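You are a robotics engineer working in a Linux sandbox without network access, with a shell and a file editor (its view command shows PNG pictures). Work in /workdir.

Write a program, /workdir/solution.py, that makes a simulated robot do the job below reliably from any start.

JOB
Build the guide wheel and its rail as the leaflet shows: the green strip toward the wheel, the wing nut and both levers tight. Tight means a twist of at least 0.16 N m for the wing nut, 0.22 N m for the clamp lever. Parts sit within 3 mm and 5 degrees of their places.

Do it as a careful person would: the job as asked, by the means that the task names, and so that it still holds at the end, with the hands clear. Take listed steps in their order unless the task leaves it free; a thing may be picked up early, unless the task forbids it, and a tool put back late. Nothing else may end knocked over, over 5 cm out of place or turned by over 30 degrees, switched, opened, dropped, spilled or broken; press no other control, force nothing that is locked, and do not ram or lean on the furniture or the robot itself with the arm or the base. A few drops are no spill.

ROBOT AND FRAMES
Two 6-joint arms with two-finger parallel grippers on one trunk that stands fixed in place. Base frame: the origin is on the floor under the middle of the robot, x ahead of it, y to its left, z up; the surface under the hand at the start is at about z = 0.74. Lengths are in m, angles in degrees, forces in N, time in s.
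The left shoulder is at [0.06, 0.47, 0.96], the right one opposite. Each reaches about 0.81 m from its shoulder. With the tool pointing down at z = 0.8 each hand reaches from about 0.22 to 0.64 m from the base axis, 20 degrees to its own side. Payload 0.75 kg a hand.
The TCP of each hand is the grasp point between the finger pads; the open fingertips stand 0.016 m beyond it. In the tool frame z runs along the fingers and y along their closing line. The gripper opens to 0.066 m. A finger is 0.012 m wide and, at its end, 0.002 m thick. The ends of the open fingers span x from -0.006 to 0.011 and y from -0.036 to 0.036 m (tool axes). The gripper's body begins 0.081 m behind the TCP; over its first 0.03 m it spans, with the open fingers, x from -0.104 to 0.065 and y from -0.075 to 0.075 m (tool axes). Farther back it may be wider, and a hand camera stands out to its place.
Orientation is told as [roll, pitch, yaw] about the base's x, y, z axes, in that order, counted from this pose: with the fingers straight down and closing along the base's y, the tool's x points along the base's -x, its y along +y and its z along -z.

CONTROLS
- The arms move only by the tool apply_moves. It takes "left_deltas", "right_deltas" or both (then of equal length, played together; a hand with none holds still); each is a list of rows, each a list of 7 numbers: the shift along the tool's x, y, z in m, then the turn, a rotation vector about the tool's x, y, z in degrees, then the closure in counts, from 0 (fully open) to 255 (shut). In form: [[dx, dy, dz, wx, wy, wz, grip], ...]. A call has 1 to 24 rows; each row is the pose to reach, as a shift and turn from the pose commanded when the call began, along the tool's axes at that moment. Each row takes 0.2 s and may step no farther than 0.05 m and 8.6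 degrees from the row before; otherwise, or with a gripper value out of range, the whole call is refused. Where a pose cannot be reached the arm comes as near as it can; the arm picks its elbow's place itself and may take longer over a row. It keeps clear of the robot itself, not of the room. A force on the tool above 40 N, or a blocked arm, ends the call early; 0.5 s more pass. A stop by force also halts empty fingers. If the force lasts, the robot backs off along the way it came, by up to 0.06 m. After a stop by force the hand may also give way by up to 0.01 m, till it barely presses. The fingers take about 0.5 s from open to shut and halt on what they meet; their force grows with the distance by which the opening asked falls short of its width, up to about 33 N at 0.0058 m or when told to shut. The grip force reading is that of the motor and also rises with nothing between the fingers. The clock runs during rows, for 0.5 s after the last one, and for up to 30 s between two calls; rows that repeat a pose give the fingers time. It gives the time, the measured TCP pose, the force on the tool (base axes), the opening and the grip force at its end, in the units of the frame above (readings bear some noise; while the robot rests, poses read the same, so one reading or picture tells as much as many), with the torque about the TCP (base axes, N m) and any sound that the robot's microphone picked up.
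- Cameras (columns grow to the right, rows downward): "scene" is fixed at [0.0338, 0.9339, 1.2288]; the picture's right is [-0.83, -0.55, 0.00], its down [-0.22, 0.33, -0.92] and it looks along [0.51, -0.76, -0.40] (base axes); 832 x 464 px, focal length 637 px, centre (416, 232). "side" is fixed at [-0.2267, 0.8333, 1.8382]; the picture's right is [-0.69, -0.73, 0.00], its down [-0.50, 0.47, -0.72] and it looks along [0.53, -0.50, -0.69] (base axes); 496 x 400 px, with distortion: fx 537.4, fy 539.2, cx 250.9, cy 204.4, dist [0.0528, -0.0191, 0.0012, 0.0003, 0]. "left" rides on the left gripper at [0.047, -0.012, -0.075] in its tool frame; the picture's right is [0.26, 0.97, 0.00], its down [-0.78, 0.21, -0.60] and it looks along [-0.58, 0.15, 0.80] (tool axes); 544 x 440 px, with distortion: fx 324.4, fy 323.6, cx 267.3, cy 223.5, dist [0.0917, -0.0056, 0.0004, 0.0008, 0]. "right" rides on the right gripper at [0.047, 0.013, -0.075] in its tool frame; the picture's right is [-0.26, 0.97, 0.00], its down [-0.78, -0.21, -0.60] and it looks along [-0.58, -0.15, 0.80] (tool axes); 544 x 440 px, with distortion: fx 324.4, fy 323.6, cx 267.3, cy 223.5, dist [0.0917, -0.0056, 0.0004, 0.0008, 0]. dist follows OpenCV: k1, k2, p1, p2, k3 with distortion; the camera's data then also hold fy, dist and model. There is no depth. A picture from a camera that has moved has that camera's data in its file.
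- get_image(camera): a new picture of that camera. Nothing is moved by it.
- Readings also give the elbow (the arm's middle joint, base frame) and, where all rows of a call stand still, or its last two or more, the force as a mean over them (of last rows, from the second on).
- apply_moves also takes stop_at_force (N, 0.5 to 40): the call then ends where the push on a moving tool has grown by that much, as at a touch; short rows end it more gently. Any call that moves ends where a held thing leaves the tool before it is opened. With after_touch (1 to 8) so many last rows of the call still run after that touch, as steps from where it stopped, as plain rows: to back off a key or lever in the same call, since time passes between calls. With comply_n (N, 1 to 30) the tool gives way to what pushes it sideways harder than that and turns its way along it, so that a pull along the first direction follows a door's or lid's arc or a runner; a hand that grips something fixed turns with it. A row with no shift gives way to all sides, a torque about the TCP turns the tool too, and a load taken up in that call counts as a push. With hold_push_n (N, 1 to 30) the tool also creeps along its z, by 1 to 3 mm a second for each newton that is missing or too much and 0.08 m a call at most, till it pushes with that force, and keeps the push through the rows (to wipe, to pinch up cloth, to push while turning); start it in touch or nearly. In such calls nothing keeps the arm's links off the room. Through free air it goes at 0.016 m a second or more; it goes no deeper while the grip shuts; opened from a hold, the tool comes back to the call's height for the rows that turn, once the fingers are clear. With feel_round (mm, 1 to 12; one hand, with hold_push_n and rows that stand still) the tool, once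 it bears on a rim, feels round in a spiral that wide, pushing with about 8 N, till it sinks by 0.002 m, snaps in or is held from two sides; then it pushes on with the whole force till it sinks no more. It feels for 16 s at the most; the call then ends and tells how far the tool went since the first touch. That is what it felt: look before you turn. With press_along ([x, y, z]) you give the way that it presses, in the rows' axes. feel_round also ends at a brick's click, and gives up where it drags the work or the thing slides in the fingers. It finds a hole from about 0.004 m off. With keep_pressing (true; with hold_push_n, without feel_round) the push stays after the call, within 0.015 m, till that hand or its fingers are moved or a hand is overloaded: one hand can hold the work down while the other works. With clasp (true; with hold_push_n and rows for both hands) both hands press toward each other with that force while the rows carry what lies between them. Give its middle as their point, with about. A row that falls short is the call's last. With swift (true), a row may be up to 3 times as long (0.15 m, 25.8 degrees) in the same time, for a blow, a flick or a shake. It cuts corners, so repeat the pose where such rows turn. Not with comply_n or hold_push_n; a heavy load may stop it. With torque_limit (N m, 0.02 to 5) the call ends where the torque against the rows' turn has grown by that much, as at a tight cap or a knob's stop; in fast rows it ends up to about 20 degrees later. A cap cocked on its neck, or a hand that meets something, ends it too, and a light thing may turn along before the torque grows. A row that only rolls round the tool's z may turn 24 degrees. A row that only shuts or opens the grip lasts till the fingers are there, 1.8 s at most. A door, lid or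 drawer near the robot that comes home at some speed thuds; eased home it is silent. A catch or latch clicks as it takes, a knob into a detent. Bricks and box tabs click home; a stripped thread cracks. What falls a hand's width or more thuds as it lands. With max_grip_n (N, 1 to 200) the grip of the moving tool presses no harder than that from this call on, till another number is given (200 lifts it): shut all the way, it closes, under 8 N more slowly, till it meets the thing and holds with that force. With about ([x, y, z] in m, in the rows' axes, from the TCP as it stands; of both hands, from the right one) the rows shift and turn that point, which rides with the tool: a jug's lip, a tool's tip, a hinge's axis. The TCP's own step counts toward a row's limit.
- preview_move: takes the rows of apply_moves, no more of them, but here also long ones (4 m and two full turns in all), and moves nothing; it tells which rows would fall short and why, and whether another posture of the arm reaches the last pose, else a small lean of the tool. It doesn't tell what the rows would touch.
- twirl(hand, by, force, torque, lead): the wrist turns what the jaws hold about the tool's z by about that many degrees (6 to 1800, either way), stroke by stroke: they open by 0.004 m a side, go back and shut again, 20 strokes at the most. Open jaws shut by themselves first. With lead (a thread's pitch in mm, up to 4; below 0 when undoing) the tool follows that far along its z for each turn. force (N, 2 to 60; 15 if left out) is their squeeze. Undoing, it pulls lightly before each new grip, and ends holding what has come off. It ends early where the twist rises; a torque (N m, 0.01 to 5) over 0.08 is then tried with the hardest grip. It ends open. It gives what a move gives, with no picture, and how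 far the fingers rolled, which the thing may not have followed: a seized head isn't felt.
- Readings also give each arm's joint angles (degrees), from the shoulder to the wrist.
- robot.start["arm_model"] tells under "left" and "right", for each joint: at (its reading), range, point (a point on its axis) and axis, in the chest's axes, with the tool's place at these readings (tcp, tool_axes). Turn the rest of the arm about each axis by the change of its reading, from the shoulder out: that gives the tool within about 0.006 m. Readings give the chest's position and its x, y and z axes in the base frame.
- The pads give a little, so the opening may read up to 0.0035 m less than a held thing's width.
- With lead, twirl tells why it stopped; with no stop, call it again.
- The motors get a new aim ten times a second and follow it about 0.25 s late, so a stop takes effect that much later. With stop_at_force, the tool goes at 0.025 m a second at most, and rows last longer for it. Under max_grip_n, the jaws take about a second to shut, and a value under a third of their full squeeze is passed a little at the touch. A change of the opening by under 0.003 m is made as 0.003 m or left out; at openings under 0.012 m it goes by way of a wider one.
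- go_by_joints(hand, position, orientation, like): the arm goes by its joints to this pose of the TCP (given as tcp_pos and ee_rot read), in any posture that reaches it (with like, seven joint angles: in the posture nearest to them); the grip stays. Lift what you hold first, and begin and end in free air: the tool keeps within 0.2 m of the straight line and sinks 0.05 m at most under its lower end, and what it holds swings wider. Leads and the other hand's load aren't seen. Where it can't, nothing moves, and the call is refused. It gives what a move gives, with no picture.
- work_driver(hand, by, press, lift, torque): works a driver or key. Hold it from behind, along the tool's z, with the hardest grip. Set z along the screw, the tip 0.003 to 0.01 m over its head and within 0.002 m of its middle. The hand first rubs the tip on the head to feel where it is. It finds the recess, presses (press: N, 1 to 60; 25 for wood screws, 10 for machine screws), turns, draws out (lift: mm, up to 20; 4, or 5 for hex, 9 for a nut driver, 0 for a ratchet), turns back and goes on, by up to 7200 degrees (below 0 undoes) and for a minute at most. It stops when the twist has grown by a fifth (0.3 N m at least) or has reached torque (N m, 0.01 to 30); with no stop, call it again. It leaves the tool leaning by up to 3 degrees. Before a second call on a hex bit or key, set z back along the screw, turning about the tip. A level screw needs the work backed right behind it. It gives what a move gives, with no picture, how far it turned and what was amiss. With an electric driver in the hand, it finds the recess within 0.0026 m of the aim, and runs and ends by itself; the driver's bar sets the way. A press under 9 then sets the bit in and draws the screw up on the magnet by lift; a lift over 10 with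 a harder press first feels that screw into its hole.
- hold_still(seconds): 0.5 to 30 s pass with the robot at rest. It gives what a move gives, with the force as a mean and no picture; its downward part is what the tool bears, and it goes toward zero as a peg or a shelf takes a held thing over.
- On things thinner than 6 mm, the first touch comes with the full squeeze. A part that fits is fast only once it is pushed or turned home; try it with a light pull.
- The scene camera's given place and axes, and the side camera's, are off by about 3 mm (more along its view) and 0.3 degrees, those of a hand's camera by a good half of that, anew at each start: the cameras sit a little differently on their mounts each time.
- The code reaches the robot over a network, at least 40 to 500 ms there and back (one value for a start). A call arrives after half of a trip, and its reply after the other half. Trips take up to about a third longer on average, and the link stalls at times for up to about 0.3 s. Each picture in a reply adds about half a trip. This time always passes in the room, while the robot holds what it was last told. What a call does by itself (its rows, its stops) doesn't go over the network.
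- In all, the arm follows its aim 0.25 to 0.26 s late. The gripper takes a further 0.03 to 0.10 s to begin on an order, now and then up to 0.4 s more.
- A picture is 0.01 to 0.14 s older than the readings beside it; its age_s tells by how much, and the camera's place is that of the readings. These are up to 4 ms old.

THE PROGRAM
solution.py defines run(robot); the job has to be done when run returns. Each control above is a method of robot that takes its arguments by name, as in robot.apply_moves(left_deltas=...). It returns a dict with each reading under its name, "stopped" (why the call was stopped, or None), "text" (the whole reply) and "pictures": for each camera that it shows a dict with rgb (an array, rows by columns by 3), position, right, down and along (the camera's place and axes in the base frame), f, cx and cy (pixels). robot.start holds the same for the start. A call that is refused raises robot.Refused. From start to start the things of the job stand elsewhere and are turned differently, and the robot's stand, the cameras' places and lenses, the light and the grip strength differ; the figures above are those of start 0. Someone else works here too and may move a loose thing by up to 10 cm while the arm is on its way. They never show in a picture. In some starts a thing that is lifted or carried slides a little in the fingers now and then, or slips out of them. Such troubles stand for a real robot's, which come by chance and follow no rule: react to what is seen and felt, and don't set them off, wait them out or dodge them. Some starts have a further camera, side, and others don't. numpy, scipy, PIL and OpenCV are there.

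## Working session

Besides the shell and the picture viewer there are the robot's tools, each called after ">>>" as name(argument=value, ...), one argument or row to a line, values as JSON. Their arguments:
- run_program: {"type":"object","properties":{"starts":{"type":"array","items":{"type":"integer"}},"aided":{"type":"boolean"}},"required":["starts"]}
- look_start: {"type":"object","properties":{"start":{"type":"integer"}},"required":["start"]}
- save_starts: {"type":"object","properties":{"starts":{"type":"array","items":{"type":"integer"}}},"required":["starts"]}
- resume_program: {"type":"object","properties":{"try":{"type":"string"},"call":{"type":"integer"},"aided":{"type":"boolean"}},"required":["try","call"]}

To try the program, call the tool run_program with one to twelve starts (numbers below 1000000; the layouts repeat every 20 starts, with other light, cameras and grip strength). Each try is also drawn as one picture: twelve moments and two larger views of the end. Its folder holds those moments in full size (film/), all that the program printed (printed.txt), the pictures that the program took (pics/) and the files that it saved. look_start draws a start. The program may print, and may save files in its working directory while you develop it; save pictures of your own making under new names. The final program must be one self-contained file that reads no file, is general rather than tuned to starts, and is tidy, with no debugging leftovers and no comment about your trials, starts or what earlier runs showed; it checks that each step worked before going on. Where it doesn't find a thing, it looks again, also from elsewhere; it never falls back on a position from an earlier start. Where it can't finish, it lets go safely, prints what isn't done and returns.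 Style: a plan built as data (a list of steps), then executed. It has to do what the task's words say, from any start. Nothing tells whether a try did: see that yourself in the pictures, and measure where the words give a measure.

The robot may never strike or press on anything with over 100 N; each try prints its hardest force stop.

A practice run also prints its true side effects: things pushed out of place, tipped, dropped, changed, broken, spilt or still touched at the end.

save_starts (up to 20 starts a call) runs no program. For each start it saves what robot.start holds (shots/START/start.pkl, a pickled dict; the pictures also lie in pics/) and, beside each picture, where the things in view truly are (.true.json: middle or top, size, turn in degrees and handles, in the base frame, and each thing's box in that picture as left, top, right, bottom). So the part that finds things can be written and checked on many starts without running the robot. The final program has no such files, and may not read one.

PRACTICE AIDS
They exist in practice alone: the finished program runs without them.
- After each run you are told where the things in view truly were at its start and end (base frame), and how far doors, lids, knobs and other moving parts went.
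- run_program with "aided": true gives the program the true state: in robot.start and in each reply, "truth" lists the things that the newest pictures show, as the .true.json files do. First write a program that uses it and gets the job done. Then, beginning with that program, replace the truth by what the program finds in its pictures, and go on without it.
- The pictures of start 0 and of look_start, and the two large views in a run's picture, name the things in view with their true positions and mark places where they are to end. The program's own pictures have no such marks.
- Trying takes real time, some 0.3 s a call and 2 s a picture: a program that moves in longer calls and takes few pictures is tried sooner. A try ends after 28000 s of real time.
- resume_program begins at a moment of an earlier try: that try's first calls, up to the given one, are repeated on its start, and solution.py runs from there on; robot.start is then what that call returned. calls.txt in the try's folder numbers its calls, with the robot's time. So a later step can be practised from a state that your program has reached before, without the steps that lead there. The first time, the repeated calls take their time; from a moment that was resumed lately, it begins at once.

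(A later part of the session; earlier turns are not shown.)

```bash
cd /workdir/src; cat a_base.py b_arm.py
```

```text
"""Builds the guide wheel and its rail with two arms, guided by the hand cameras."""
import contextlib
import functools
import itertools
from collections import namedtuple

import cv2
import numpy as np

MM = 1e-3
DEG = np.pi / 180
UP = np.array([0.0, 0.0, 1.0])
HANDS = ("left", "right")


class Trouble(Exception):
    """A step did not work out."""


class Halt(Trouble):
    """A move was stopped."""


# ---------------------------------------------------------------- poses

def rx(a):
    c, s = np.cos(a), np.sin(a)
    return np.array([[1, 0, 0], [0, c, -s], [0, s, c]])


def ry(a):
    c, s = np.cos(a), np.sin(a)
    return np.array([[c, 0, s], [0, 1, 0], [-s, 0, c]])


def rz(a):
    c, s = np.cos(a), np.sin(a)
    return np.array([[c, -s, 0], [s, c, 0], [0, 0, 1]])


def rot(vector):
    return cv2.Rodrigues(np.array(vector, float))[0]


def rotvec(R):
    v = np.array([R[2, 1] - R[1, 2], R[0, 2] - R[2, 0], R[1, 0] - R[0, 1]]) / 2
    sine, cosine = np.linalg.norm(v), (np.trace(R) - 1) / 2
    if cosine < -0.9:
        return cv2.Rodrigues(np.ascontiguousarray(R))[0].ravel()
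    return v * np.arctan2(sine, cosine) / max(sine, 1e-12)


def pose(p=(0, 0, 0), R=np.eye(3)):
    T = np.eye(4)
    T[:3, :3], T[:3, 3] = R, p
    return T


def inv(T):
    return pose(-T[:3, :3].T @ T[:3, 3], T[:3, :3].T)


def put(T, points):
    return np.asarray(points, float) @ T[:3, :3].T + T[:3, 3]


def moved(T, shift):
    T = np.array(T)
    T[..., :3, 3] += shift
    return T


def raised(T, height):
    return moved(T, UP * height)


def twisted(T, twist):
    """T turned about its own origin by twist[:3] and shifted by twist[3:], in base axes."""
    return pose(T[:3, 3] + twist[3:], rot(twist[:3]) @ T[:3, :3])


def twist_to(A, B):
    return np.r_[rotvec(B[:3, :3] @ A[:3, :3].T), B[:3, 3] - A[:3, 3]]


def swept(start, twist, count):
    return np.array([twisted(start, twist * (i + 1) / count) for i in range(count)])


def steps_for(twist, step, turn=6 * DEG):
    return int(max(np.linalg.norm(twist[3:]) / step, np.linalg.norm(twist[:3]) / turn)) + 1


def between(start, goal, step, count=None):
    """Poses on the straight way from start to goal: so many, or else in steps no longer than the given one."""
    twist = twist_to(start, goal)
    return swept(start, twist, count or steps_for(twist, step))


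def through(corners, step):
    """Poses on the straight ways from each corner to the next."""
    return np.array([T for a, b in itertools.pairwise(corners) for T in between(a, b, step)])


def nearest(poses, T):
    """Which of the poses is most like T."""
    return int(np.argmin([np.linalg.norm(twist_to(other, T) * [0.1, 0.1, 0.1, 1, 1, 1]) for other in poses]))


def carried(lever):
    """Maps a twist about one point to the same twist about the point that lies lever from it."""
    M = np.eye(6)
    M[3:, :3] = np.cross(np.eye(3), lever).T
    return M


def unit(v):
    return np.asarray(v, float) / (np.linalg.norm(v, axis=-1, keepdims=True) + 1e-12)


def wrap(angle, period=2 * np.pi):
    return (angle + period / 2) % period - period / 2


def yaw_of(T):
    return np.arctan2(T[1, 0], T[0, 0])


def tilt_of(T):
    return np.arccos(np.clip(T[2, 2], -1, 1))


def spread(turn, shift):
    """Covariance of a twist from standard deviations in degrees and millimetres."""
    return np.diag(np.r_[np.ones(3) * turn * DEG, np.ones(3) * shift * MM] ** 2)


# ---------------------------------------------------------------- arm geometry

TOOL_DOWN = np.diag([-1.0, 1.0, -1.0])
FLANGE = np.array([[0, 0, 1.0], [0, 1, 0], [-1, 0, 0]])
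UPPER_ARM, FOREARM, HAND = np.array([0.05955, 0, 0.3]), 0.3, 0.1997
REACH = 0.602
JOINT_LOW = np.array([-172, -101, -80, -172, 4, -172]) * DEG
JOINT_HIGH = np.array([172, 69.8, 85, 172, 123, 172]) * DEG
JAW = 0.066
CAMERA_MOUNT = {"left": pose([0.04715, -0.01246, -0.0753], rot([-0.5447, -0.4193, 1.2642])),
                "right": pose([0.04715, 0.01246, -0.0753], rot([-0.4488, -0.5830, 1.7603]))}


def chain(shoulder, q):
    """Tool pose, joint axes and points on them."""
    R1 = rz(q[0])
    R2 = R1 @ ry(q[1])
    R3 = R2 @ ry(q[2])
    R5 = R3 @ rx(q[3]) @ ry(q[4])
    elbow = shoulder + R2 @ UPPER_ARM
    wrist = elbow + FOREARM * R3[:, 0]
    axes = np.array([UP, R1[:, 1], R1[:, 1], R3[:, 0], R5[:, 1], R5[:, 0]])
    points = np.array([shoulder, shoulder, elbow, wrist, wrist, wrist])
    return pose(wrist + HAND * R5[:, 0], R5 @ rx(q[5]) @ FLANGE), axes, points


def jacobian(axes, points, at):
    return np.vstack([axes.T, np.cross(axes, at - points).T])


def postures(shoulder, T, reach=REACH):
    """Joint angles, elbow up and wrist bent forward, for one tool pose or many; not a number if out of reach."""
    x, y, z = np.moveaxis(T[..., :3, 3] - HAND * T[..., :3, 2] - shoulder, -1, 0)
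    out, upper = np.hypot(x, y), np.linalg.norm(UPPER_ARM)
    span = np.hypot(out, z)
    span = np.where((span > 0.12) & (span < reach), span, np.nan)
    rise = np.arctan2(z, out) + np.arccos((upper ** 2 + span ** 2 - FOREARM ** 2) / (2 * upper * span))
    q0, q1 = np.arctan2(y, x), np.pi / 2 - rise - np.arctan2(UPPER_ARM[0], UPPER_ARM[2])
    dip = np.arctan2(upper * np.sin(rise) - z, out - upper * np.cos(rise))
    along = np.stack([np.cos(q0) * np.cos(dip), np.sin(q0) * np.cos(dip), -np.sin(dip)], -1)
    across = np.stack([-np.sin(q0), np.cos(q0), 0 * q0], -1)
    M = np.stack([along, across, np.cross(along, across)], -2) @ T[..., :3, :3] @ FLANGE.T
    q3, q4 = np.arctan2(M[..., 1, 0], -M[..., 2, 0]), np.arccos(np.clip(M[..., 0, 0], -1, 1))
    return np.stack([q0, q1, dip - q1, q3, q4, np.arctan2(M[..., 0, 1], M[..., 0, 2])], -1)


def weight_arms(axes, points, T):
    """Lever arms that the weights of upper arm, forearm and hand have about each joint."""
    down = np.cross(axes, UP)
    return np.c_[(down @ (points[2] - points[1])) * [1, 1, 0, 0, 0, 0],
                 (down @ (points[3] - points[2])) * [1, 1, 1, 0, 0, 0],
                 down @ (T[:3, 3] - points[3])]


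def euler(R):
    M = R @ TOOL_DOWN
    return np.array([np.arctan2(M[2, 1], M[2, 2]), -np.arcsin(np.clip(M[2, 0], -1, 1)), np.arctan2(M[1, 0], M[0, 0])])


def leaning(azimuth, lean):
    """Tool axes with the fingers closing level and pointing lean away from straight down, toward azimuth."""
    return rz(azimuth) @ ry(-lean) @ TOOL_DOWN
from a_base import *  # DEV


# ---------------------------------------------------------------- moving the arms

# Joint servos: degrees of sag per metre of lever arm, at rest, per N m of load, and their friction band.
SAG = np.array([[0, 0, 0], [-2.6, -2.3, -1.35], [0, -2.0, -0.45], [0, 0, -3.0], [0, 0, -1.05], [0, 0, 0]]) * DEG
SAG_AT_REST = np.array([0, 0.15, 0.12, 0, 0, 0]) * DEG
SOFTNESS = np.array([0.22, 0.35, 0.3, 1.4, 0.8, 1.0]) * DEG
BAND = np.array([0.1, 0.08, 0.3, 0.15, 0.22, 0.15]) * DEG
BAND_UNDER_LOAD = np.array([0, 1.27, 0.3, 0, 0, 0]) * DEG
STRETCHED, STRETCHED_PER_LOAD, INCH = -28 * DEG, 2.5 * DEG, 2.5 * DEG
RISING, SINKING = -1, 1
PACE = np.array([2.2, 2.2, 3, 6, 5, 6]) * DEG
# What is unknown about an arm: joint zeros, flex under its own weight, and how its camera sits.
UNKNOWN = np.r_[[3 * DEG] * 6, [0.6 * DEG] * 4, [0.2 * DEG] * 3, [1.7 * MM] * 3]


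def stairs(a, b):
    """Legs from joint readings a to b in which shoulder and elbow never go opposite ways."""
    top = np.r_[a[0], np.minimum(a, b)[1:3], a[3:]]
    if (a - top).max() < 0.3 * DEG:
        return [(b, SINKING)]
    return [(b, RISING)] if (b - top)[1:3].max() < 0.3 * DEG else [(top, RISING), (b, SINKING)]


class Arm:
    """One arm: its readings, its calibration, and commands that allow for sag and friction."""

    def __init__(self, rig, side):
        self.rig, self.side = rig, side
        self.sign = 1 if side == "left" else -1
        start = rig.robot.start
        self.shoulder = np.add(start["chest position"], start["arm_model"][side]["point"][1])
        self.errors = np.zeros(len(UNKNOWN))
        self.way = np.zeros(6)
        self.trim = np.zeros(3)
        self.load = 0.0
        self.closure = 0
        self.grasp = self.thing = self.held = None
        self.read(start)
        self.aim = self.q.copy()
        self.command = chain(self.shoulder, self.q)[0]

    def read(self, reply):
        """Takes the readings in; the joint angles are refined with the finer pose readings."""
        side, flip = self.side, -self.sign
        a = np.radians(reply[side + "_joint angles"])
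        coarse = np.array([flip * a[0], a[1], a[3] - np.pi / 2, flip * a[4], a[5], flip * a[6]])
        roll, pitch, yaw = np.radians(reply[side + "_ee_rot"])
        told = pose(reply[side + "_tcp_pos"], rz(yaw) @ ry(pitch) @ rx(roll) @ TOOL_DOWN)
        T, axes, points = chain(self.shoulder, coarse)
        weight = np.r_[[1 / 8e-4] * 3, [1e4] * 6, [1 / 6e-4] * 6]
        elbow = jacobian(axes, points, points[2])[3:] * [1, 1, 0, 0, 0, 0]
        A = np.vstack([jacobian(axes, points, T[:3, 3]), elbow, np.eye(6)])
        b = np.r_[twist_to(T, told), reply[side + "_elbow"] - points[2], np.zeros(6)]
        self.q = coarse + np.linalg.lstsq(A * weight[:, None], b * weight, rcond=None)[0]
        self.opening = reply[side + "_grip_width"]
        self.force, self.torque = np.array(reply[side + "_force"]), np.array(reply[side + "_torque"])

    def error_terms(self, q):
        """Maps the first ten unknowns to joint errors."""
        T, axes, points = chain(self.shoulder, q)
        arms = weight_arms(axes, points, T).sum(1)
        return np.c_[np.eye(6), np.diag(arms)[:, 1:5]]

    def true_joints(self, q):
        return q + self.error_terms(q) @ self.errors[:10]

    def tool_at(self, q):
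        return chain(self.shoulder, self.true_joints(q))[0]

    @property
    def tool(self):
        return self.tool_at(self.q)

    @property
    def holding(self):
        return self.thing is not None and self.opening > 0.4 * self.grasp.width

    @property
    def mount(self):
        return twisted(CAMERA_MOUNT[self.side], self.errors[10:])

    def camera_at(self, q):
        """Camera pose at joint readings q, and how it changes with the unknowns."""
        T, axes, points = chain(self.shoulder, self.true_joints(q))
        camera = T @ self.mount
        by_joints = jacobian(axes, points, camera[:3, 3])
        return camera, np.c_[by_joints @ self.error_terms(q), np.kron(np.eye(2), T[:3, :3])], by_joints

    def joints_for(self, T):
        q = postures(self.shoulder, T, REACH + 3 * MM)
        if np.isfinite(q).all():
            q = q - self.error_terms(q) @ self.errors[:10]
            if np.maximum(q - JOINT_HIGH, JOINT_LOW - q).max() < 1.5 * DEG:
                return np.minimum(q, JOINT_HIGH)
        raise Trouble(f"the {self.side} arm cannot reach a pose")

    def lead(self, q, way):
        """The pose to command so that joints that travel the given way come to rest at q."""
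        T, axes, points = chain(self.shoulder, q)
        arms = weight_arms(axes, points, T)
        borne = self.load * jacobian(axes, points, T[:3, 3])[5]
        band = BAND + BAND_UNDER_LOAD * np.abs(arms.sum(1))
        return q + (SAG * arms).sum(1) + SAG_AT_REST + SOFTNESS * borne + band * way

    @property
    def stretched(self):
        """The elbow angle beyond which the friction of the joints may read as a force that stops the arm."""
        return STRETCHED + STRETCHED_PER_LOAD * self.load

    def misled(self, halt):
        return "force on the tool" in str(halt) and self.q[2] < self.stretched

    def order(self, q, way):
        """Sends joints that travel the given way to readings q, and tells why they were stopped, if they were."""
        self.way, self.trim = way, np.zeros(3)
        c = self.lead(q, way)
        T, flip = chain(self.shoulder, c)[0], -self.sign
        like = np.degrees([flip * c[0], c[1], 0, c[2] + np.pi / 2, flip * c[3], c[4], flip * c[5]])
        stopped = self.rig.call("go_by_joints", hand=self.side, position=T[:3, 3].tolist(),
                                orientation=np.degrees(euler(T[:3, :3])).tolist(), like=like.tolist())["stopped"]
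        self.aim, self.command = (self.q.copy(), chain(self.shoulder, self.q)[0]) if stopped else (q.copy(), T)
        return stopped

    def relax(self):
        """Stays where the arm has got to, pressing on nothing."""
        self.order(self.q, np.zeros(6))

    def leg(self, q, sense=None):
        way = np.sign(q - self.q)
        way[1:3] = sense or way[1:3]
        if stopped := self.order(q, way):
            self.relax()
            raise Halt(stopped)

    def climb(self, goal):
        """Goes by the joints; where the arm is stretched by stairs, on which the friction of two joints cancels."""
        start = self.aim
        share = (self.stretched - start[2]) / (goal[2] - start[2] + 1e-9)
        corners = [start, start + share * (goal - start), goal] if 0.1 < share < 0.9 else [start, goal]
        for a, b in itertools.pairwise(corners):
            for q, sense in stairs(a, b) if a[2] + b[2] < 2 * self.stretched else [(b, None)]:
                if sense and (self.way[1:3] != sense).any():
                    self.leg(self.aim, sense)
                self.leg(q, sense)

    def inch(self, goal):
        for q in np.linspace(self.aim, goal, int(np.abs(goal - self.aim)[1:3].max() / INCH) + 2)[1:]:
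            self.climb(q)

    def go(self, goal):
        """Goes to joint readings through free air."""
        try:
            self.climb(goal)
        except Halt as halt:
            if not self.misled(halt):
                raise
            self.inch(goal)

    def line(self, goal, step=20 * MM, count=None):
        """Poses on the straight way from the last aim to goal."""
        return between(self.tool_at(self.aim), goal, step, count)

    def commands(self, poses):
        """What to command for the tool to pass through poses."""
        path = [self.joints_for(T) for T in poses]
        out, last = [], self.q if len(path) == 1 else self.aim
        for q in path:
            travel = q - last
            self.way = np.where(np.abs(travel) > 0.02 * DEG, np.sign(travel), self.way)
            out.append(moved(chain(self.shoulder, self.lead(q, self.way))[0], self.trim))
            last = q
        self.aim = path[-1].copy()
        return out

    def rows(self, commands):
        base, self.command = inv(self.command), commands[-1]
        steps = [base @ T for T in commands]
        return [[*T[:3, 3].tolist(), *np.degrees(rotvec(T[:3, :3])).tolist(), self.closure] for T in steps]

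    def play(self, poses):
        self.rig.play({self: poses})

    def slide(self, goal, step=20 * MM):
        self.play(self.line(goal, step))

    def glide(self, poses):
        """Passes along closely spaced poses, with all joints at a gentle pace."""
        effort = np.cumsum(np.linalg.norm(np.diff(postures(self.shoulder, poses), axis=0) / PACE, axis=1))
        self.play([poses[0], *poses[1:][np.diff(np.floor(effort), prepend=0) > 0], poses[-1]])

    def roll(self, angle, step=22 * DEG):
        """Turns the last joint alone."""
        self.aim[5] += angle
        count = int(abs(angle) / step) + 1
        self.rig.move({self: [self.command @ pose(R=rz(angle * (i + 1) / count)) for i in range(count)]})

    def push(self, point, direction):
        """The force with which a point of the tool presses along a direction, judged by how far it trails its aim."""
        T, axes, points = chain(self.shoulder, self.q)
        levers = direction @ jacobian(axes, points, put(T, point))[3:]
        return levers @ (self.aim - self.q) / (levers ** 2 @ SOFTNESS)

    def allow_for(self, goal, point):
        """Allows from now on for what a point of the tool has missed its goal by."""
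        self.trim = self.trim + 0.7 * np.clip(put(goal, point) - put(self.tool, point), -5 * MM, 5 * MM)

    def creep(self, goal, point, step=4 * MM):
        self.slide(goal, step)
        self.allow_for(goal, point)

    def settle(self, goal, point, tolerance):
        for _ in range(6):
            self.creep(goal, point)
            if np.linalg.norm(put(goal, point) - put(self.tool, point)) < tolerance:
                return True
        return False

    def feel_round(self):
        """Presses down lightly and seeks the hole under a held part."""
        self.rig.call("apply_moves", **{self.side + "_deltas": self.rows([self.command] * 3)}, hold_push_n=3,
                      feel_round=4, press_along=(-self.command[2, :3]).tolist())
        self.relax()

    def jaws(self, opening):
        self.closure = int(round(255 * np.clip(1 - opening / JAW, 0, 1)))
        self.rig.move({self: [self.command] * 3})


class Rig:
    """The robot's controls, with both arms kept up to date."""

    def __init__(self, robot):
        self.robot = robot
        self.arms = {side: Arm(self, side) for side in HANDS}

    def call(self, control, **arguments):
        try:
            reply = getattr(self.robot, control)(**arguments)
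        except self.robot.Refused as refusal:
            raise Trouble(f"{control} was refused: {refusal}") from None
        if "left_tcp_pos" in reply:
            for arm in self.arms.values():
                arm.read(reply)
        return reply

    def move(self, commands):
        """Commands one or both tools to a few poses each; if they are stopped, they stay where they have got to."""
        rows = {arm.side + "_deltas": arm.rows(commands[arm]) for arm in commands}
        if stopped := self.call("apply_moves", **rows)["stopped"]:
            for arm in commands:
                arm.relax()
            raise Halt(stopped)

    def send(self, paths):
        """Takes the tools of one or both arms through equally many poses, in rows as short as they have to be."""
        legs = {arm: list(itertools.pairwise([arm.command, *arm.commands(path)])) for arm, path in paths.items()}
        counts = np.max([[steps_for(twist_to(a, b), 48 * MM, 8.4 * DEG) for a, b in legs[arm]] for arm in legs], 0)
        commands = {arm: [T for (a, b), count in zip(legs[arm], counts) for T in between(a, b, 0, count)] for arm in legs}
        for first in range(0, counts.sum(), 24):
            self.move({arm: commands[arm][first:first + 24] for arm in commands})

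    def play(self, paths):
        """Like send, but inches past a stop that friction may have caused."""
        try:
            self.send(paths)
        except Halt as halt:
            if not (misled := [arm for arm in paths if arm.misled(halt)]):
                raise
            path = paths[misled[0]]
            done = min(nearest(path, misled[0].tool) + 2, len(path))
            for arm in paths:
                arm.inch(arm.joints_for(paths[arm][done - 1]))
            if done < len(path):
                self.play({arm: paths[arm][done:] for arm in paths})
```

```bash
cd /workdir/src; cat c_vision.py d_calibration.py e_parts.py
```

```text
from b_arm import *  # DEV


# ---------------------------------------------------------------- pictures and edge models

# Points of one finger in tool axes, y counted from its inner face: tip corners, inner edge, outer edge.
FINGER = np.array([[8.8, 0, 15.9], [-1.0, -0.2, 15.6], [-24.3, 6.2, -50], [8.8, 1.5, 15.9], [17.8, 22.4, -30]]) * MM
RED, DARK, ANY = (1, 0, 0), (-0.4, -0.4, -0.4), (0, 0, 0)
KNUCKLE = np.array([[19, 60, -60], [-28, 60, -60], [-28, 7, -60], [25, 28, -42]]) * MM


class Shot:
    """A picture with its camera's pose and lens, and the pixels that the fingers hide."""

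    def __init__(self, picture, camera=None):
        self.rgb = np.ascontiguousarray(picture["rgb"])
        self.image = cv2.GaussianBlur(self.rgb.astype(np.float32), (0, 0), 0.7)
        self.hidden = np.zeros(self.rgb.shape[:2], np.uint8)
        self.focal = np.array([picture["f"], picture.get("fy", picture["f"])], float)
        self.centre = np.array([picture["cx"], picture["cy"]], float)
        self.lens = np.array(picture.get("dist", np.zeros(5)), float)
        if camera is None:
            u, _, v = np.linalg.svd(np.array([picture["right"], picture["down"], picture["along"]], float).T)
            camera = pose(picture["position"], u @ v)
        self.camera = camera

    def project(self, points):
        """Pixels of points; those behind the camera or far aside land outside the picture."""
        local = put(inv(self.camera), points)
        xy = local[..., :2] / np.maximum(local[..., 2:], 1e-4)
        xy /= np.maximum(np.linalg.norm(xy, axis=-1, keepdims=True) / 2.5, 1)
        x, y, r = xy[..., 0], xy[..., 1], (xy ** 2).sum(-1)
        k1, k2, p1, p2, k3 = self.lens
        bent = np.stack([2 * p1 * x * y + p2 * (r + 2 * x * x), p1 * (r + 2 * y * y) + 2 * p2 * x * y], -1)
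        return (xy * (1 + r * (k1 + r * (k2 + r * k3)))[..., None] + bent) * self.focal + self.centre

    def hide_fingers(self, tool, opening):
        for side in (1, -1):
            corners = (np.vstack([FINGER, KNUCKLE]) + [0, opening / 2, 0]) * [1, side, 1]
            steps = np.linspace(0, 1, 12)[:, None, None, None]
            pixels = self.project(put(tool, corners * steps + corners[:, None] * (1 - steps)))
            cv2.fillConvexPoly(self.hidden, cv2.convexHull(pixels.reshape(-1, 2).round().astype(np.int32)), 1)
        self.hidden = cv2.dilate(self.hidden, np.ones((7, 7), np.uint8))

    def colours(self, pixels):
        """Colours at a two-dimensional array of pixels, and which of them are in view."""
        u, v = pixels[..., 0].astype(np.float32), pixels[..., 1].astype(np.float32)
        return (cv2.remap(self.image, u, v, cv2.INTER_LINEAR, borderMode=cv2.BORDER_REPLICATE),
                cv2.remap(self.hidden, u, v, cv2.INTER_NEAREST, borderValue=1) == 0)

    def edges_near(self, pixels, normals, keys, sigma):
        """Offsets along the normals to the places where the key colours fall off, and how clear they are."""
        span = np.ceil(3 * sigma.max()) + 2
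        steps = np.arange(-span, span + 0.1, 0.5)
        lines = pixels[:, None] + steps[:, None] * normals[:, None]
        aside = 1.5 * normals[:, None, ::-1] * [1, -1]
        colour, seen = self.colours(lines)
        colour = (colour + self.colours(lines + aside)[0] + self.colours(lines - aside)[0]) / 3
        change, steps = colour[:, :-2] - colour[:, 2:], steps[2:-2]
        fall = np.where(keys.any(1)[:, None], np.einsum("nlc,nc->nl", change, keys), np.linalg.norm(change, axis=-1) - 1)
        before, here, after = fall[:, :-2], fall[:, 1:-1], fall[:, 2:]
        peak = (here >= before) & (here > after) & (here > 1.5) & seen[:, 1:-3] & seen[:, 3:-1]
        merit = peak * here * np.exp(-0.5 * (steps / (1.5 * sigma[:, None])) ** 2)
        best = np.arange(len(pixels)), merit.argmax(1)
        a, b, c = before[best], here[best], after[best]
        offset = steps[best[1]] + 0.25 * (a - c) / np.minimum(a - 2 * b + c, -1e-6)
        found = merit[best] > 0
        return np.where(found, offset, 0), found * np.minimum(b / 8, 1)


def circle(radius, corners=72):
    a = np.arange(corners) * 2 * np.pi / corners
    return radius * np.c_[np.cos(a), np.sin(a)]


def rectangle(x0, x1, y0, y1):
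    return np.array([[x0, y0], [x1, y0], [x1, y1], [x0, y1]], float)


class Prism:
    """A convex outline (mm, anticlockwise) drawn out along z, perhaps with bevelled rims and a bore.

    lines maps the names of the edges worth matching to colour weights that make the prism the brighter side, or to ANY.
    """

    def __init__(self, corners, low, high, lines=None, bore=0, bevel=0, crease=90, at=np.eye(4)):
        self.corners = np.array(corners, float) * MM
        self.low, self.high, self.bore, self.bevel = low * MM, high * MM, bore * MM, bevel * MM
        self.keys = {name: key for names, key in (lines or {}).items() for name in names.split()}
        self.crease, self.at, self.into = crease * DEG, at, inv(at)
        sides = np.roll(self.corners, -1, 0) - self.corners
        self.outward = unit(sides)[:, ::-1] * [1, -1]
        self.ends = np.r_[0, np.cumsum(np.linalg.norm(sides, axis=1))]
        self.hull = put(at, [[x, y, z] for x, y in self.corners for z in (self.low, self.high)])

    def distance(self, points):
        """How far points lie outside the prism; below zero inside it."""
        points = put(self.into, points)
        aside = (points[:, :2] @ self.outward.T - (self.outward * self.corners).sum(1)).max(1)
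        if self.bore:
            aside = np.maximum(aside, self.bore - np.hypot(points[:, 0], points[:, 1]))
        beyond = np.maximum(points[:, 2] - self.high, self.low - points[:, 2])
        return np.hypot(np.maximum(aside, 0), np.maximum(beyond, 0)) + np.minimum(np.maximum(aside, beyond), 0)

    def skin(self, spacing):
        """Points on the upper and lower outline."""
        base = self.contour(spacing)[0]
        return put(self.at, np.vstack([np.c_[base, np.full(len(base), z)] for z in (self.low, self.high)]))

    def hides(self, points, eye):
        """Which points are hidden from the eye by this prism."""
        points, eye = put(self.into, points), put(self.into, eye)
        rays = eye - points
        normals = np.vstack([np.c_[self.outward, np.zeros(len(self.outward))], UP, -UP])
        room = np.r_[(self.outward * self.corners).sum(1), self.high, -self.low] - 0.2 * MM - points @ normals.T
        rate = rays @ normals.T + 1e-12
        enter = np.where(rate < 0, room / rate, 0).max(1)
        leave = np.where(rate > 0, room / rate, 1).min(1)
        radii = [np.linalg.norm((points + t[:, None] * rays)[:, :2], axis=1) for t in (enter, leave)]
        return (enter < leave) & (np.maximum(*radii) > self.bore)

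    def contour(self, spacing):
        """Evenly spaced points round the outline, and the outward normals there."""
        count = max(int(self.ends[-1] / spacing), 24)
        way = (np.arange(count) + 0.5) * self.ends[-1] / count
        closed = np.vstack([self.corners, self.corners[:1]])
        points = np.stack([np.interp(way, self.ends, column) for column in closed.T], 1)
        return points, self.outward[np.searchsorted(self.ends, way) - 1]

    def edges(self, eye, spacing):
        """Rows of point, direction (with the prism on its left) and colour key, for the edges that face the eye."""
        eye = put(self.into, eye)
        ring = circle(1, max(int(2 * np.pi * self.bore / spacing), 20))
        contours = [(*self.contour(spacing), ("rim", "crease", "foot")), (self.bore * ring, -ring, ("bore", "bore", ""))]
        found = []
        for (base, outward, names), (cap, up) in itertools.product(contours, ((self.high, 1), (self.low, -1))):
            facing, above = ((eye[:2] - base) * outward).sum(1), up * (eye[2] - cap)
            view, along = np.arctan2(facing, above), up * np.c_[-outward[:, 1], outward[:, 0], 0 * facing]
            kinds = ((view + np.pi / 2, (above > 0) & (facing < 0), along),
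                     (0 * view + self.crease, (above > 0) & (facing > 0), along),
                     (view - np.pi / 2, (above < 0) & (facing > 0), -along))
            for name, (slope, shown, directions) in zip(names, kinds):
                inset = self.bevel * (np.c_[np.sin(slope), np.cos(slope)] - 1)
                points = np.c_[base + inset[:, :1] * outward, cap + up * inset[:, 1]]
                found.append((name, points[shown], directions[shown]))
        front = 1 * (((eye[:2] - self.corners) * self.outward).sum(1) > 0)
        count = max(int((self.high - self.low) / spacing), 3)
        heights = np.linspace(self.low + self.bevel, self.high - self.bevel, 2 * count + 1)[1::2]
        changes = np.roll(front, 1) - front
        for i in np.flatnonzero(changes):
            points = np.c_[np.tile(self.corners[i], (count, 1)), heights]
            found.append(("sides", points, np.tile(changes[i] * UP, (count, 1))))
        return np.vstack([np.zeros((0, 9))] + [
            np.c_[put(self.at, points), directions @ self.at[:3, :3].T, np.tile(self.keys[name], (len(points), 1))]
            for name, points, directions in found if name in self.keys])


def outline(shape, T, eye, others=()):
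    """Edge points, directions and key colours of a shape at pose T, without what it or other things hide."""
    local = put(inv(T), eye)
    found = []
    for prism in shape:
        rows = prism.edges(local, 0.015 * np.linalg.norm(local))
        for other in shape:
            if other is not prism:
                rows = rows[~other.hides(rows[:, :3], local)]
        found.append(rows)
    rows = np.vstack(found)
    rows = np.c_[put(T, rows[:, :3]), rows[:, 3:6] @ T[:3, :3].T, rows[:, 6:]]
    for other_shape, place in others:
        for prism in other_shape:
            rows = rows[~prism.hides(put(inv(place), rows[:, :3]), put(inv(place), eye))]
    return rows[:, :3], rows[:, 3:6], rows[:, 6:]


def match(shot, points, directions, keys, sigma):
    """For the model points in view: which they are, pixels per metre across the edge, offsets and weights."""
    pixels = shot.project(points)
    seen = np.flatnonzero(shot.colours(pixels[None])[1][0]) if len(points) else []
    if len(seen) == 0:
        return np.zeros(0, int), np.zeros((0, 3)), np.zeros(0), np.zeros(0)
    pixels = pixels[seen]
    slopes = (shot.project(points[seen, None] + 1e-5 * np.eye(3)) - pixels[:, None]) / 1e-5
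    normals = unit(np.einsum("nk,nkp->np", directions[seen], slopes))[:, ::-1] * [-1, 1]
    offset, clear = shot.edges_near(pixels, normals, keys[seen], np.full(len(seen), float(sigma)))
    return seen, np.einsum("np,nkp->nk", normals, slopes), offset, clear / (1 + (offset / sigma) ** 2) ** 2


class Fit:
    """The pose of a shape that matches a picture best, given a guess and its covariance."""

    def __init__(self, shot, shape, guess, covariance, search, others=(), start=None):
        self.pose, prior = guess if start is None else start, np.linalg.inv(covariance)
        for sigma in np.r_[np.geomspace(max(search, 1), 1, 2 + int(2.5 * np.log(max(search, 1)))), 0.8]:
            points, directions, keys = outline(shape, self.pose, shot.camera[:3, 3], others)
            seen, slopes, offset, weight = match(shot, points, directions, keys, sigma)
            J = np.c_[np.cross(points[seen] - self.pose[:3, 3], slopes), slopes]
            weighted = J.T * weight / max(sigma, 1) ** 2
            self.information = weighted @ J
            self.covariance = np.linalg.inv(self.information + prior)
            step = self.covariance @ (weighted @ offset + prior @ twist_to(self.pose, guess))
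            self.pose = twisted(self.pose, step)
        self.count, self.support = len(seen), weight.sum()
        self.score = self.support / max(self.count, 12)
from c_vision import *  # DEV


# ---------------------------------------------------------------- calibration on the base plate

BENCH = 0.74
# The plate's frame stands on the bench under the axle, with x toward the studs.
PLATE = [Prism(rectangle(-34.5, 134.3, -149.4, 149.4), 0, 10, {"rim crease": RED}, bevel=1.5)]


class FingerEdges:
    """The edges of both open fingers, in the tool's frame."""

    def edges(self, eye, spacing):
        found = []
        for side in (1, -1):
            a, b, inner, c, outer = (FINGER + [0, JAW / 2, 0]) * [1, side, 1]
            for start, end, count in ((a, b, 6), (b, inner, 20), ((c + outer) / 2, c, 12)):
                points = start + np.outer((np.arange(count) + 0.5) / count, end - start)
                found.append(np.c_[points, np.tile([*side * unit(end - start), *DARK], (count, 1))])
        return np.vstack(found)


def overhead(shot, xs, ys, z):
    """The picture laid on a level plane: colours, and what is in view, by x and y."""
    grid = np.stack([*np.meshgrid(xs, ys, indexing="ij"), np.full((len(xs), len(ys)), z)], -1)
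    return shot.colours(shot.project(grid))


def bench_coloured(colour):
    red, green, blue = np.moveaxis(colour, -1, 0)
    return (red < 0.86 * green) & (blue > 0.82 * green) & (blue < 1.2 * green)


def pale_patch(shot, inside, around, near=None):
    """Merit and rough pose of a pale rectangle with bench round it; both are given as x0, x1, y0, y1 in mm."""
    xs, ys = np.arange(0.1, 1.1, 0.004), np.arange(-0.6, 0.6, 0.004)
    colour, seen = overhead(shot, xs, ys, BENCH + 10 * MM)
    pale = (colour[..., 0] > 0.87 * colour[..., 1]) & (colour[..., 2] > 0.7 * colour[..., 1]) & (colour.sum(-1) > 200)
    evidence = ((1.0 * pale - bench_coloured(colour)) * seen).astype(np.float32)
    cells = np.stack([*np.mgrid[-66:67, -66:67], np.zeros((133, 133))], -1) * 4
    best = (-np.inf, np.eye(4))
    for yaw in np.arange(-30, 31, 3) * DEG:
        x, y, _ = np.moveaxis(cells @ rz(yaw), -1, 0)
        core, whole = [(x > x0) & (x < x1) & (y > y0) & (y < y1) for x0, x1, y0, y1 in (inside, around)]
        weights = (core / core.sum() - (whole & ~core) / (whole & ~core).sum()) / 2
        merit = cv2.filter2D(evidence, -1, weights.astype(np.float32), borderType=cv2.BORDER_CONSTANT)
        if near is not None:
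            merit *= np.hypot(xs[:, None] - near[0], ys - near[1]) < near[2]
        i, j = np.unravel_index(merit.argmax(), merit.shape)
        if merit[i, j] > best[0]:
            best = merit[i, j], pose([xs[i], ys[j], BENCH], rz(yaw))
    return best


def plate_guess(shot, near=None):
    return pale_patch(shot, (-35, 135, -150, 150), (-59, 159, -174, 174), near)


def leaflet_guess(shot, plate):
    """Merit and pose of the middle of the leaflet's lower edge."""
    return pale_patch(shot, (0, 20, -210, 210), (-24, 20, -250, 250), (*put(plate, [0.27, 0, 0])[:2], 0.18))


class Calibration:
    """Estimates the errors of both arms and the plate's pose together, from all sightings."""

    def __init__(self, arms, plate):
        self.arms, self.first_guess = arms, plate
        size = len(UNKNOWN)
        self.slots = {side: slice(i * size, (i + 1) * size) for i, side in enumerate(HANDS)}
        self.prior = np.r_[UNKNOWN, UNKNOWN, 10 * DEG, 0.05, 0.05, 0.01]
        self.values = np.zeros(len(self.prior))
        self.covariance = np.diag(self.prior ** 2)
        self.sightings = []

    @property
    def plate(self):
        return twisted(self.first_guess, np.r_[0, 0, self.values[-4:]])

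    def view(self, arm, q):
        """The camera's pose, the thing that it is checked on, and how their mismatch varies with the unknowns."""
        J = np.zeros((6, len(self.values)))
        if q is None:
            J[:, self.slots[arm.side]][:, 10:] = carried(-arm.mount[:3, 3])
            return arm.mount, np.eye(4), J, spread(0.05, 0.15)
        camera, by_errors, by_joints = arm.camera_at(q)
        across = carried(self.plate[:3, 3] - camera[:3, 3])
        J[:, self.slots[arm.side]], J[2:, -4:] = across @ by_errors, -np.eye(4)
        scatter = by_joints @ by_joints.T * (0.03 * DEG) ** 2 + spread(0.03, 0.1)
        return camera, self.plate, J, across @ scatter @ across.T

    def doubt(self, arm, q):
        """Covariance of the plate's pose as the camera would see it."""
        _, _, J, scatter = self.view(arm, q)
        return J @ self.covariance @ J.T + scatter

    def add(self, arm, q, camera, fit):
        """Takes in a sighting of the plate at joint readings q, or of the fingers if q is None."""
        noise = np.linalg.inv(fit.information + np.linalg.inv(spread(20, 100)))
        self.sightings.append((arm, q, inv(camera) @ fit.pose, noise))
        for turn in range(5):
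            H, b = np.diag(self.prior ** -2), -self.values / self.prior ** 2
            for arm, q, relative, noise in self.sightings:
                camera, thing, J, scatter = self.view(arm, q)
                miss, weight = twist_to(thing, camera @ relative), np.linalg.inv(noise + scatter)
                if turn > 1:
                    weight /= 1 + miss @ weight @ miss / 20
                H, b = H + J.T @ weight @ J, b - J.T @ weight @ miss
            self.covariance = np.linalg.inv(H)
            self.values = self.values + self.covariance @ b
            for side, slot in self.slots.items():
                self.arms[side].errors = self.values[slot]

    def check_fingers(self, arm, picture):
        shot = Shot(picture, arm.mount)
        fit = Fit(shot, [FingerEdges()], np.eye(4), self.doubt(arm, None), 12)
        if fit.score > 0.5:
            self.add(arm, None, shot.camera, fit)
        return fit

    def check_plate(self, arm, shot, others=()):
        doubt = self.doubt(arm, arm.q)
        fit = Fit(shot, PLATE, self.plate, doubt, np.clip(1500 * np.sqrt(np.trace(doubt[3:, 3:])), 3, 16), others)
        if fit.score < 0.7:
            again = Fit(shot, PLATE, self.plate, doubt, 12, others, plate_guess(shot, (*self.plate[:2, 3], 0.1))[1])
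            fit = again if again.support > fit.support else fit
        if fit.score > 0.65 and fit.count > 40:
            self.add(arm, arm.q.copy(), shot.camera, fit)
        return fit
from d_calibration import *  # DEV


# ---------------------------------------------------------------- the parts

FACE, SILHOUETTE = "rim crease bore", "rim foot sides"
SCARLET, BLUE = (0.8, -0.8, 0), (0, -1.1, 0.85)
WING = [[10, 4.4], [23.6, 10.4], [23.6, 22.8], [21.1, 24.8], [4, 16.9]]
HOLE = 0.115

# Each frame stands in the middle of the part's underside, as it is fitted.
SHAPES = {
    "bush": [Prism(circle(15.85), 0, 14.2, {"crease bore": RED, "rim": (0.6, 0, -0.6), "foot sides": (0, 0, -1)}, 6.45, 1)],
    "disc": [Prism(circle(79.8), 0, 3.5, {"rim crease": ANY}, 6.3, 0.5),
             Prism(circle(33.8), 3.5, 6, {"rim": ANY}, 6.3),
             Prism(circle(16), 6, 50, {"rim crease sides": ANY, "bore": RED}, 6.3, 1, 0)],
    "tyre": [Prism(circle(53.8), 0, 35.8, {SILHOUETTE: (0.7, 0, -0.7), "bore": RED}, 35.4, 3.6, 57)],
    "hub": [Prism(circle(35.2), 0, 20, {"foot sides": RED}, 16.4, 1),
            Prism(circle(44.2), 20, 24, {"rim crease": RED}, 16.4, 0.7),
            Prism(circle(25.9), 24, 37.2, {FACE: RED}, 16.4, 0.7)],
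    "bearing": [Prism(circle(15.7), 0, 15.9, {FACE: RED}, 6.4, 0.8),
                Prism(circle(13.4), 16.1, 16.2, {FACE: (-1, 0, 0)}, 8.9)],
    "spacer": [Prism(circle(11.9), 0, 11.9, {"crease bore": (1.5, 0, 0), SILHOUETTE: (0, -0.6, -0.6)}, 6.3, 0.7)],
    "nut": [Prism(circle(12), 0, 15.4, {SILHOUETTE: SCARLET, "crease bore": RED}, 4.1, 0.7),
            *[Prism(WING, -3, 3, {SILHOUETTE: SCARLET}, 0, 1, at=pose(R=rz(a) @ rx(np.pi / 2))) for a in (0, np.pi)]],
    "sleeve": [Prism(circle(16.35), 0, 42, {"crease bore": RED, SILHOUETTE: ANY}, 4.6, 0.8)],
    "rail": [Prism(rectangle(-149.8, 149.8, -13.2, 12.8), 0, 15.8, {"rim crease": RED}, 0, 0.7),
             Prism([[-149.8, 12.8], [149.8, 12.8], [134.3, 21.8], [-134.3, 21.8]], 0, 15.4, {SILHOUETTE: (0, 0.8, -1)}),
             *[Prism(circle(5.6), 15.7, 15.8, {"bore": RED}, 4.6, at=pose([x, 0, 0])) for x in (HOLE, -HOLE)]],
    "lever": [Prism(circle(15.8), 0, 16, {SILHOUETTE: BLUE}, 4.2, 1),
              Prism(circle(14), 16, 42.9, {SILHOUETTE: BLUE}, 0, 4.5),
              Prism([[6, -9.1], [61.3, -5.6], [61.3, 5.6], [6, 9.1]], 34.1, 42.9, {SILHOUETTE: BLUE}, 0, 1.5)],
}
# How a lever lies on its side, with the handle along x.
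LYING = pose([0, 0, 0.0175], rx(95 * DEG) @ rz(-7 * DEG))
```

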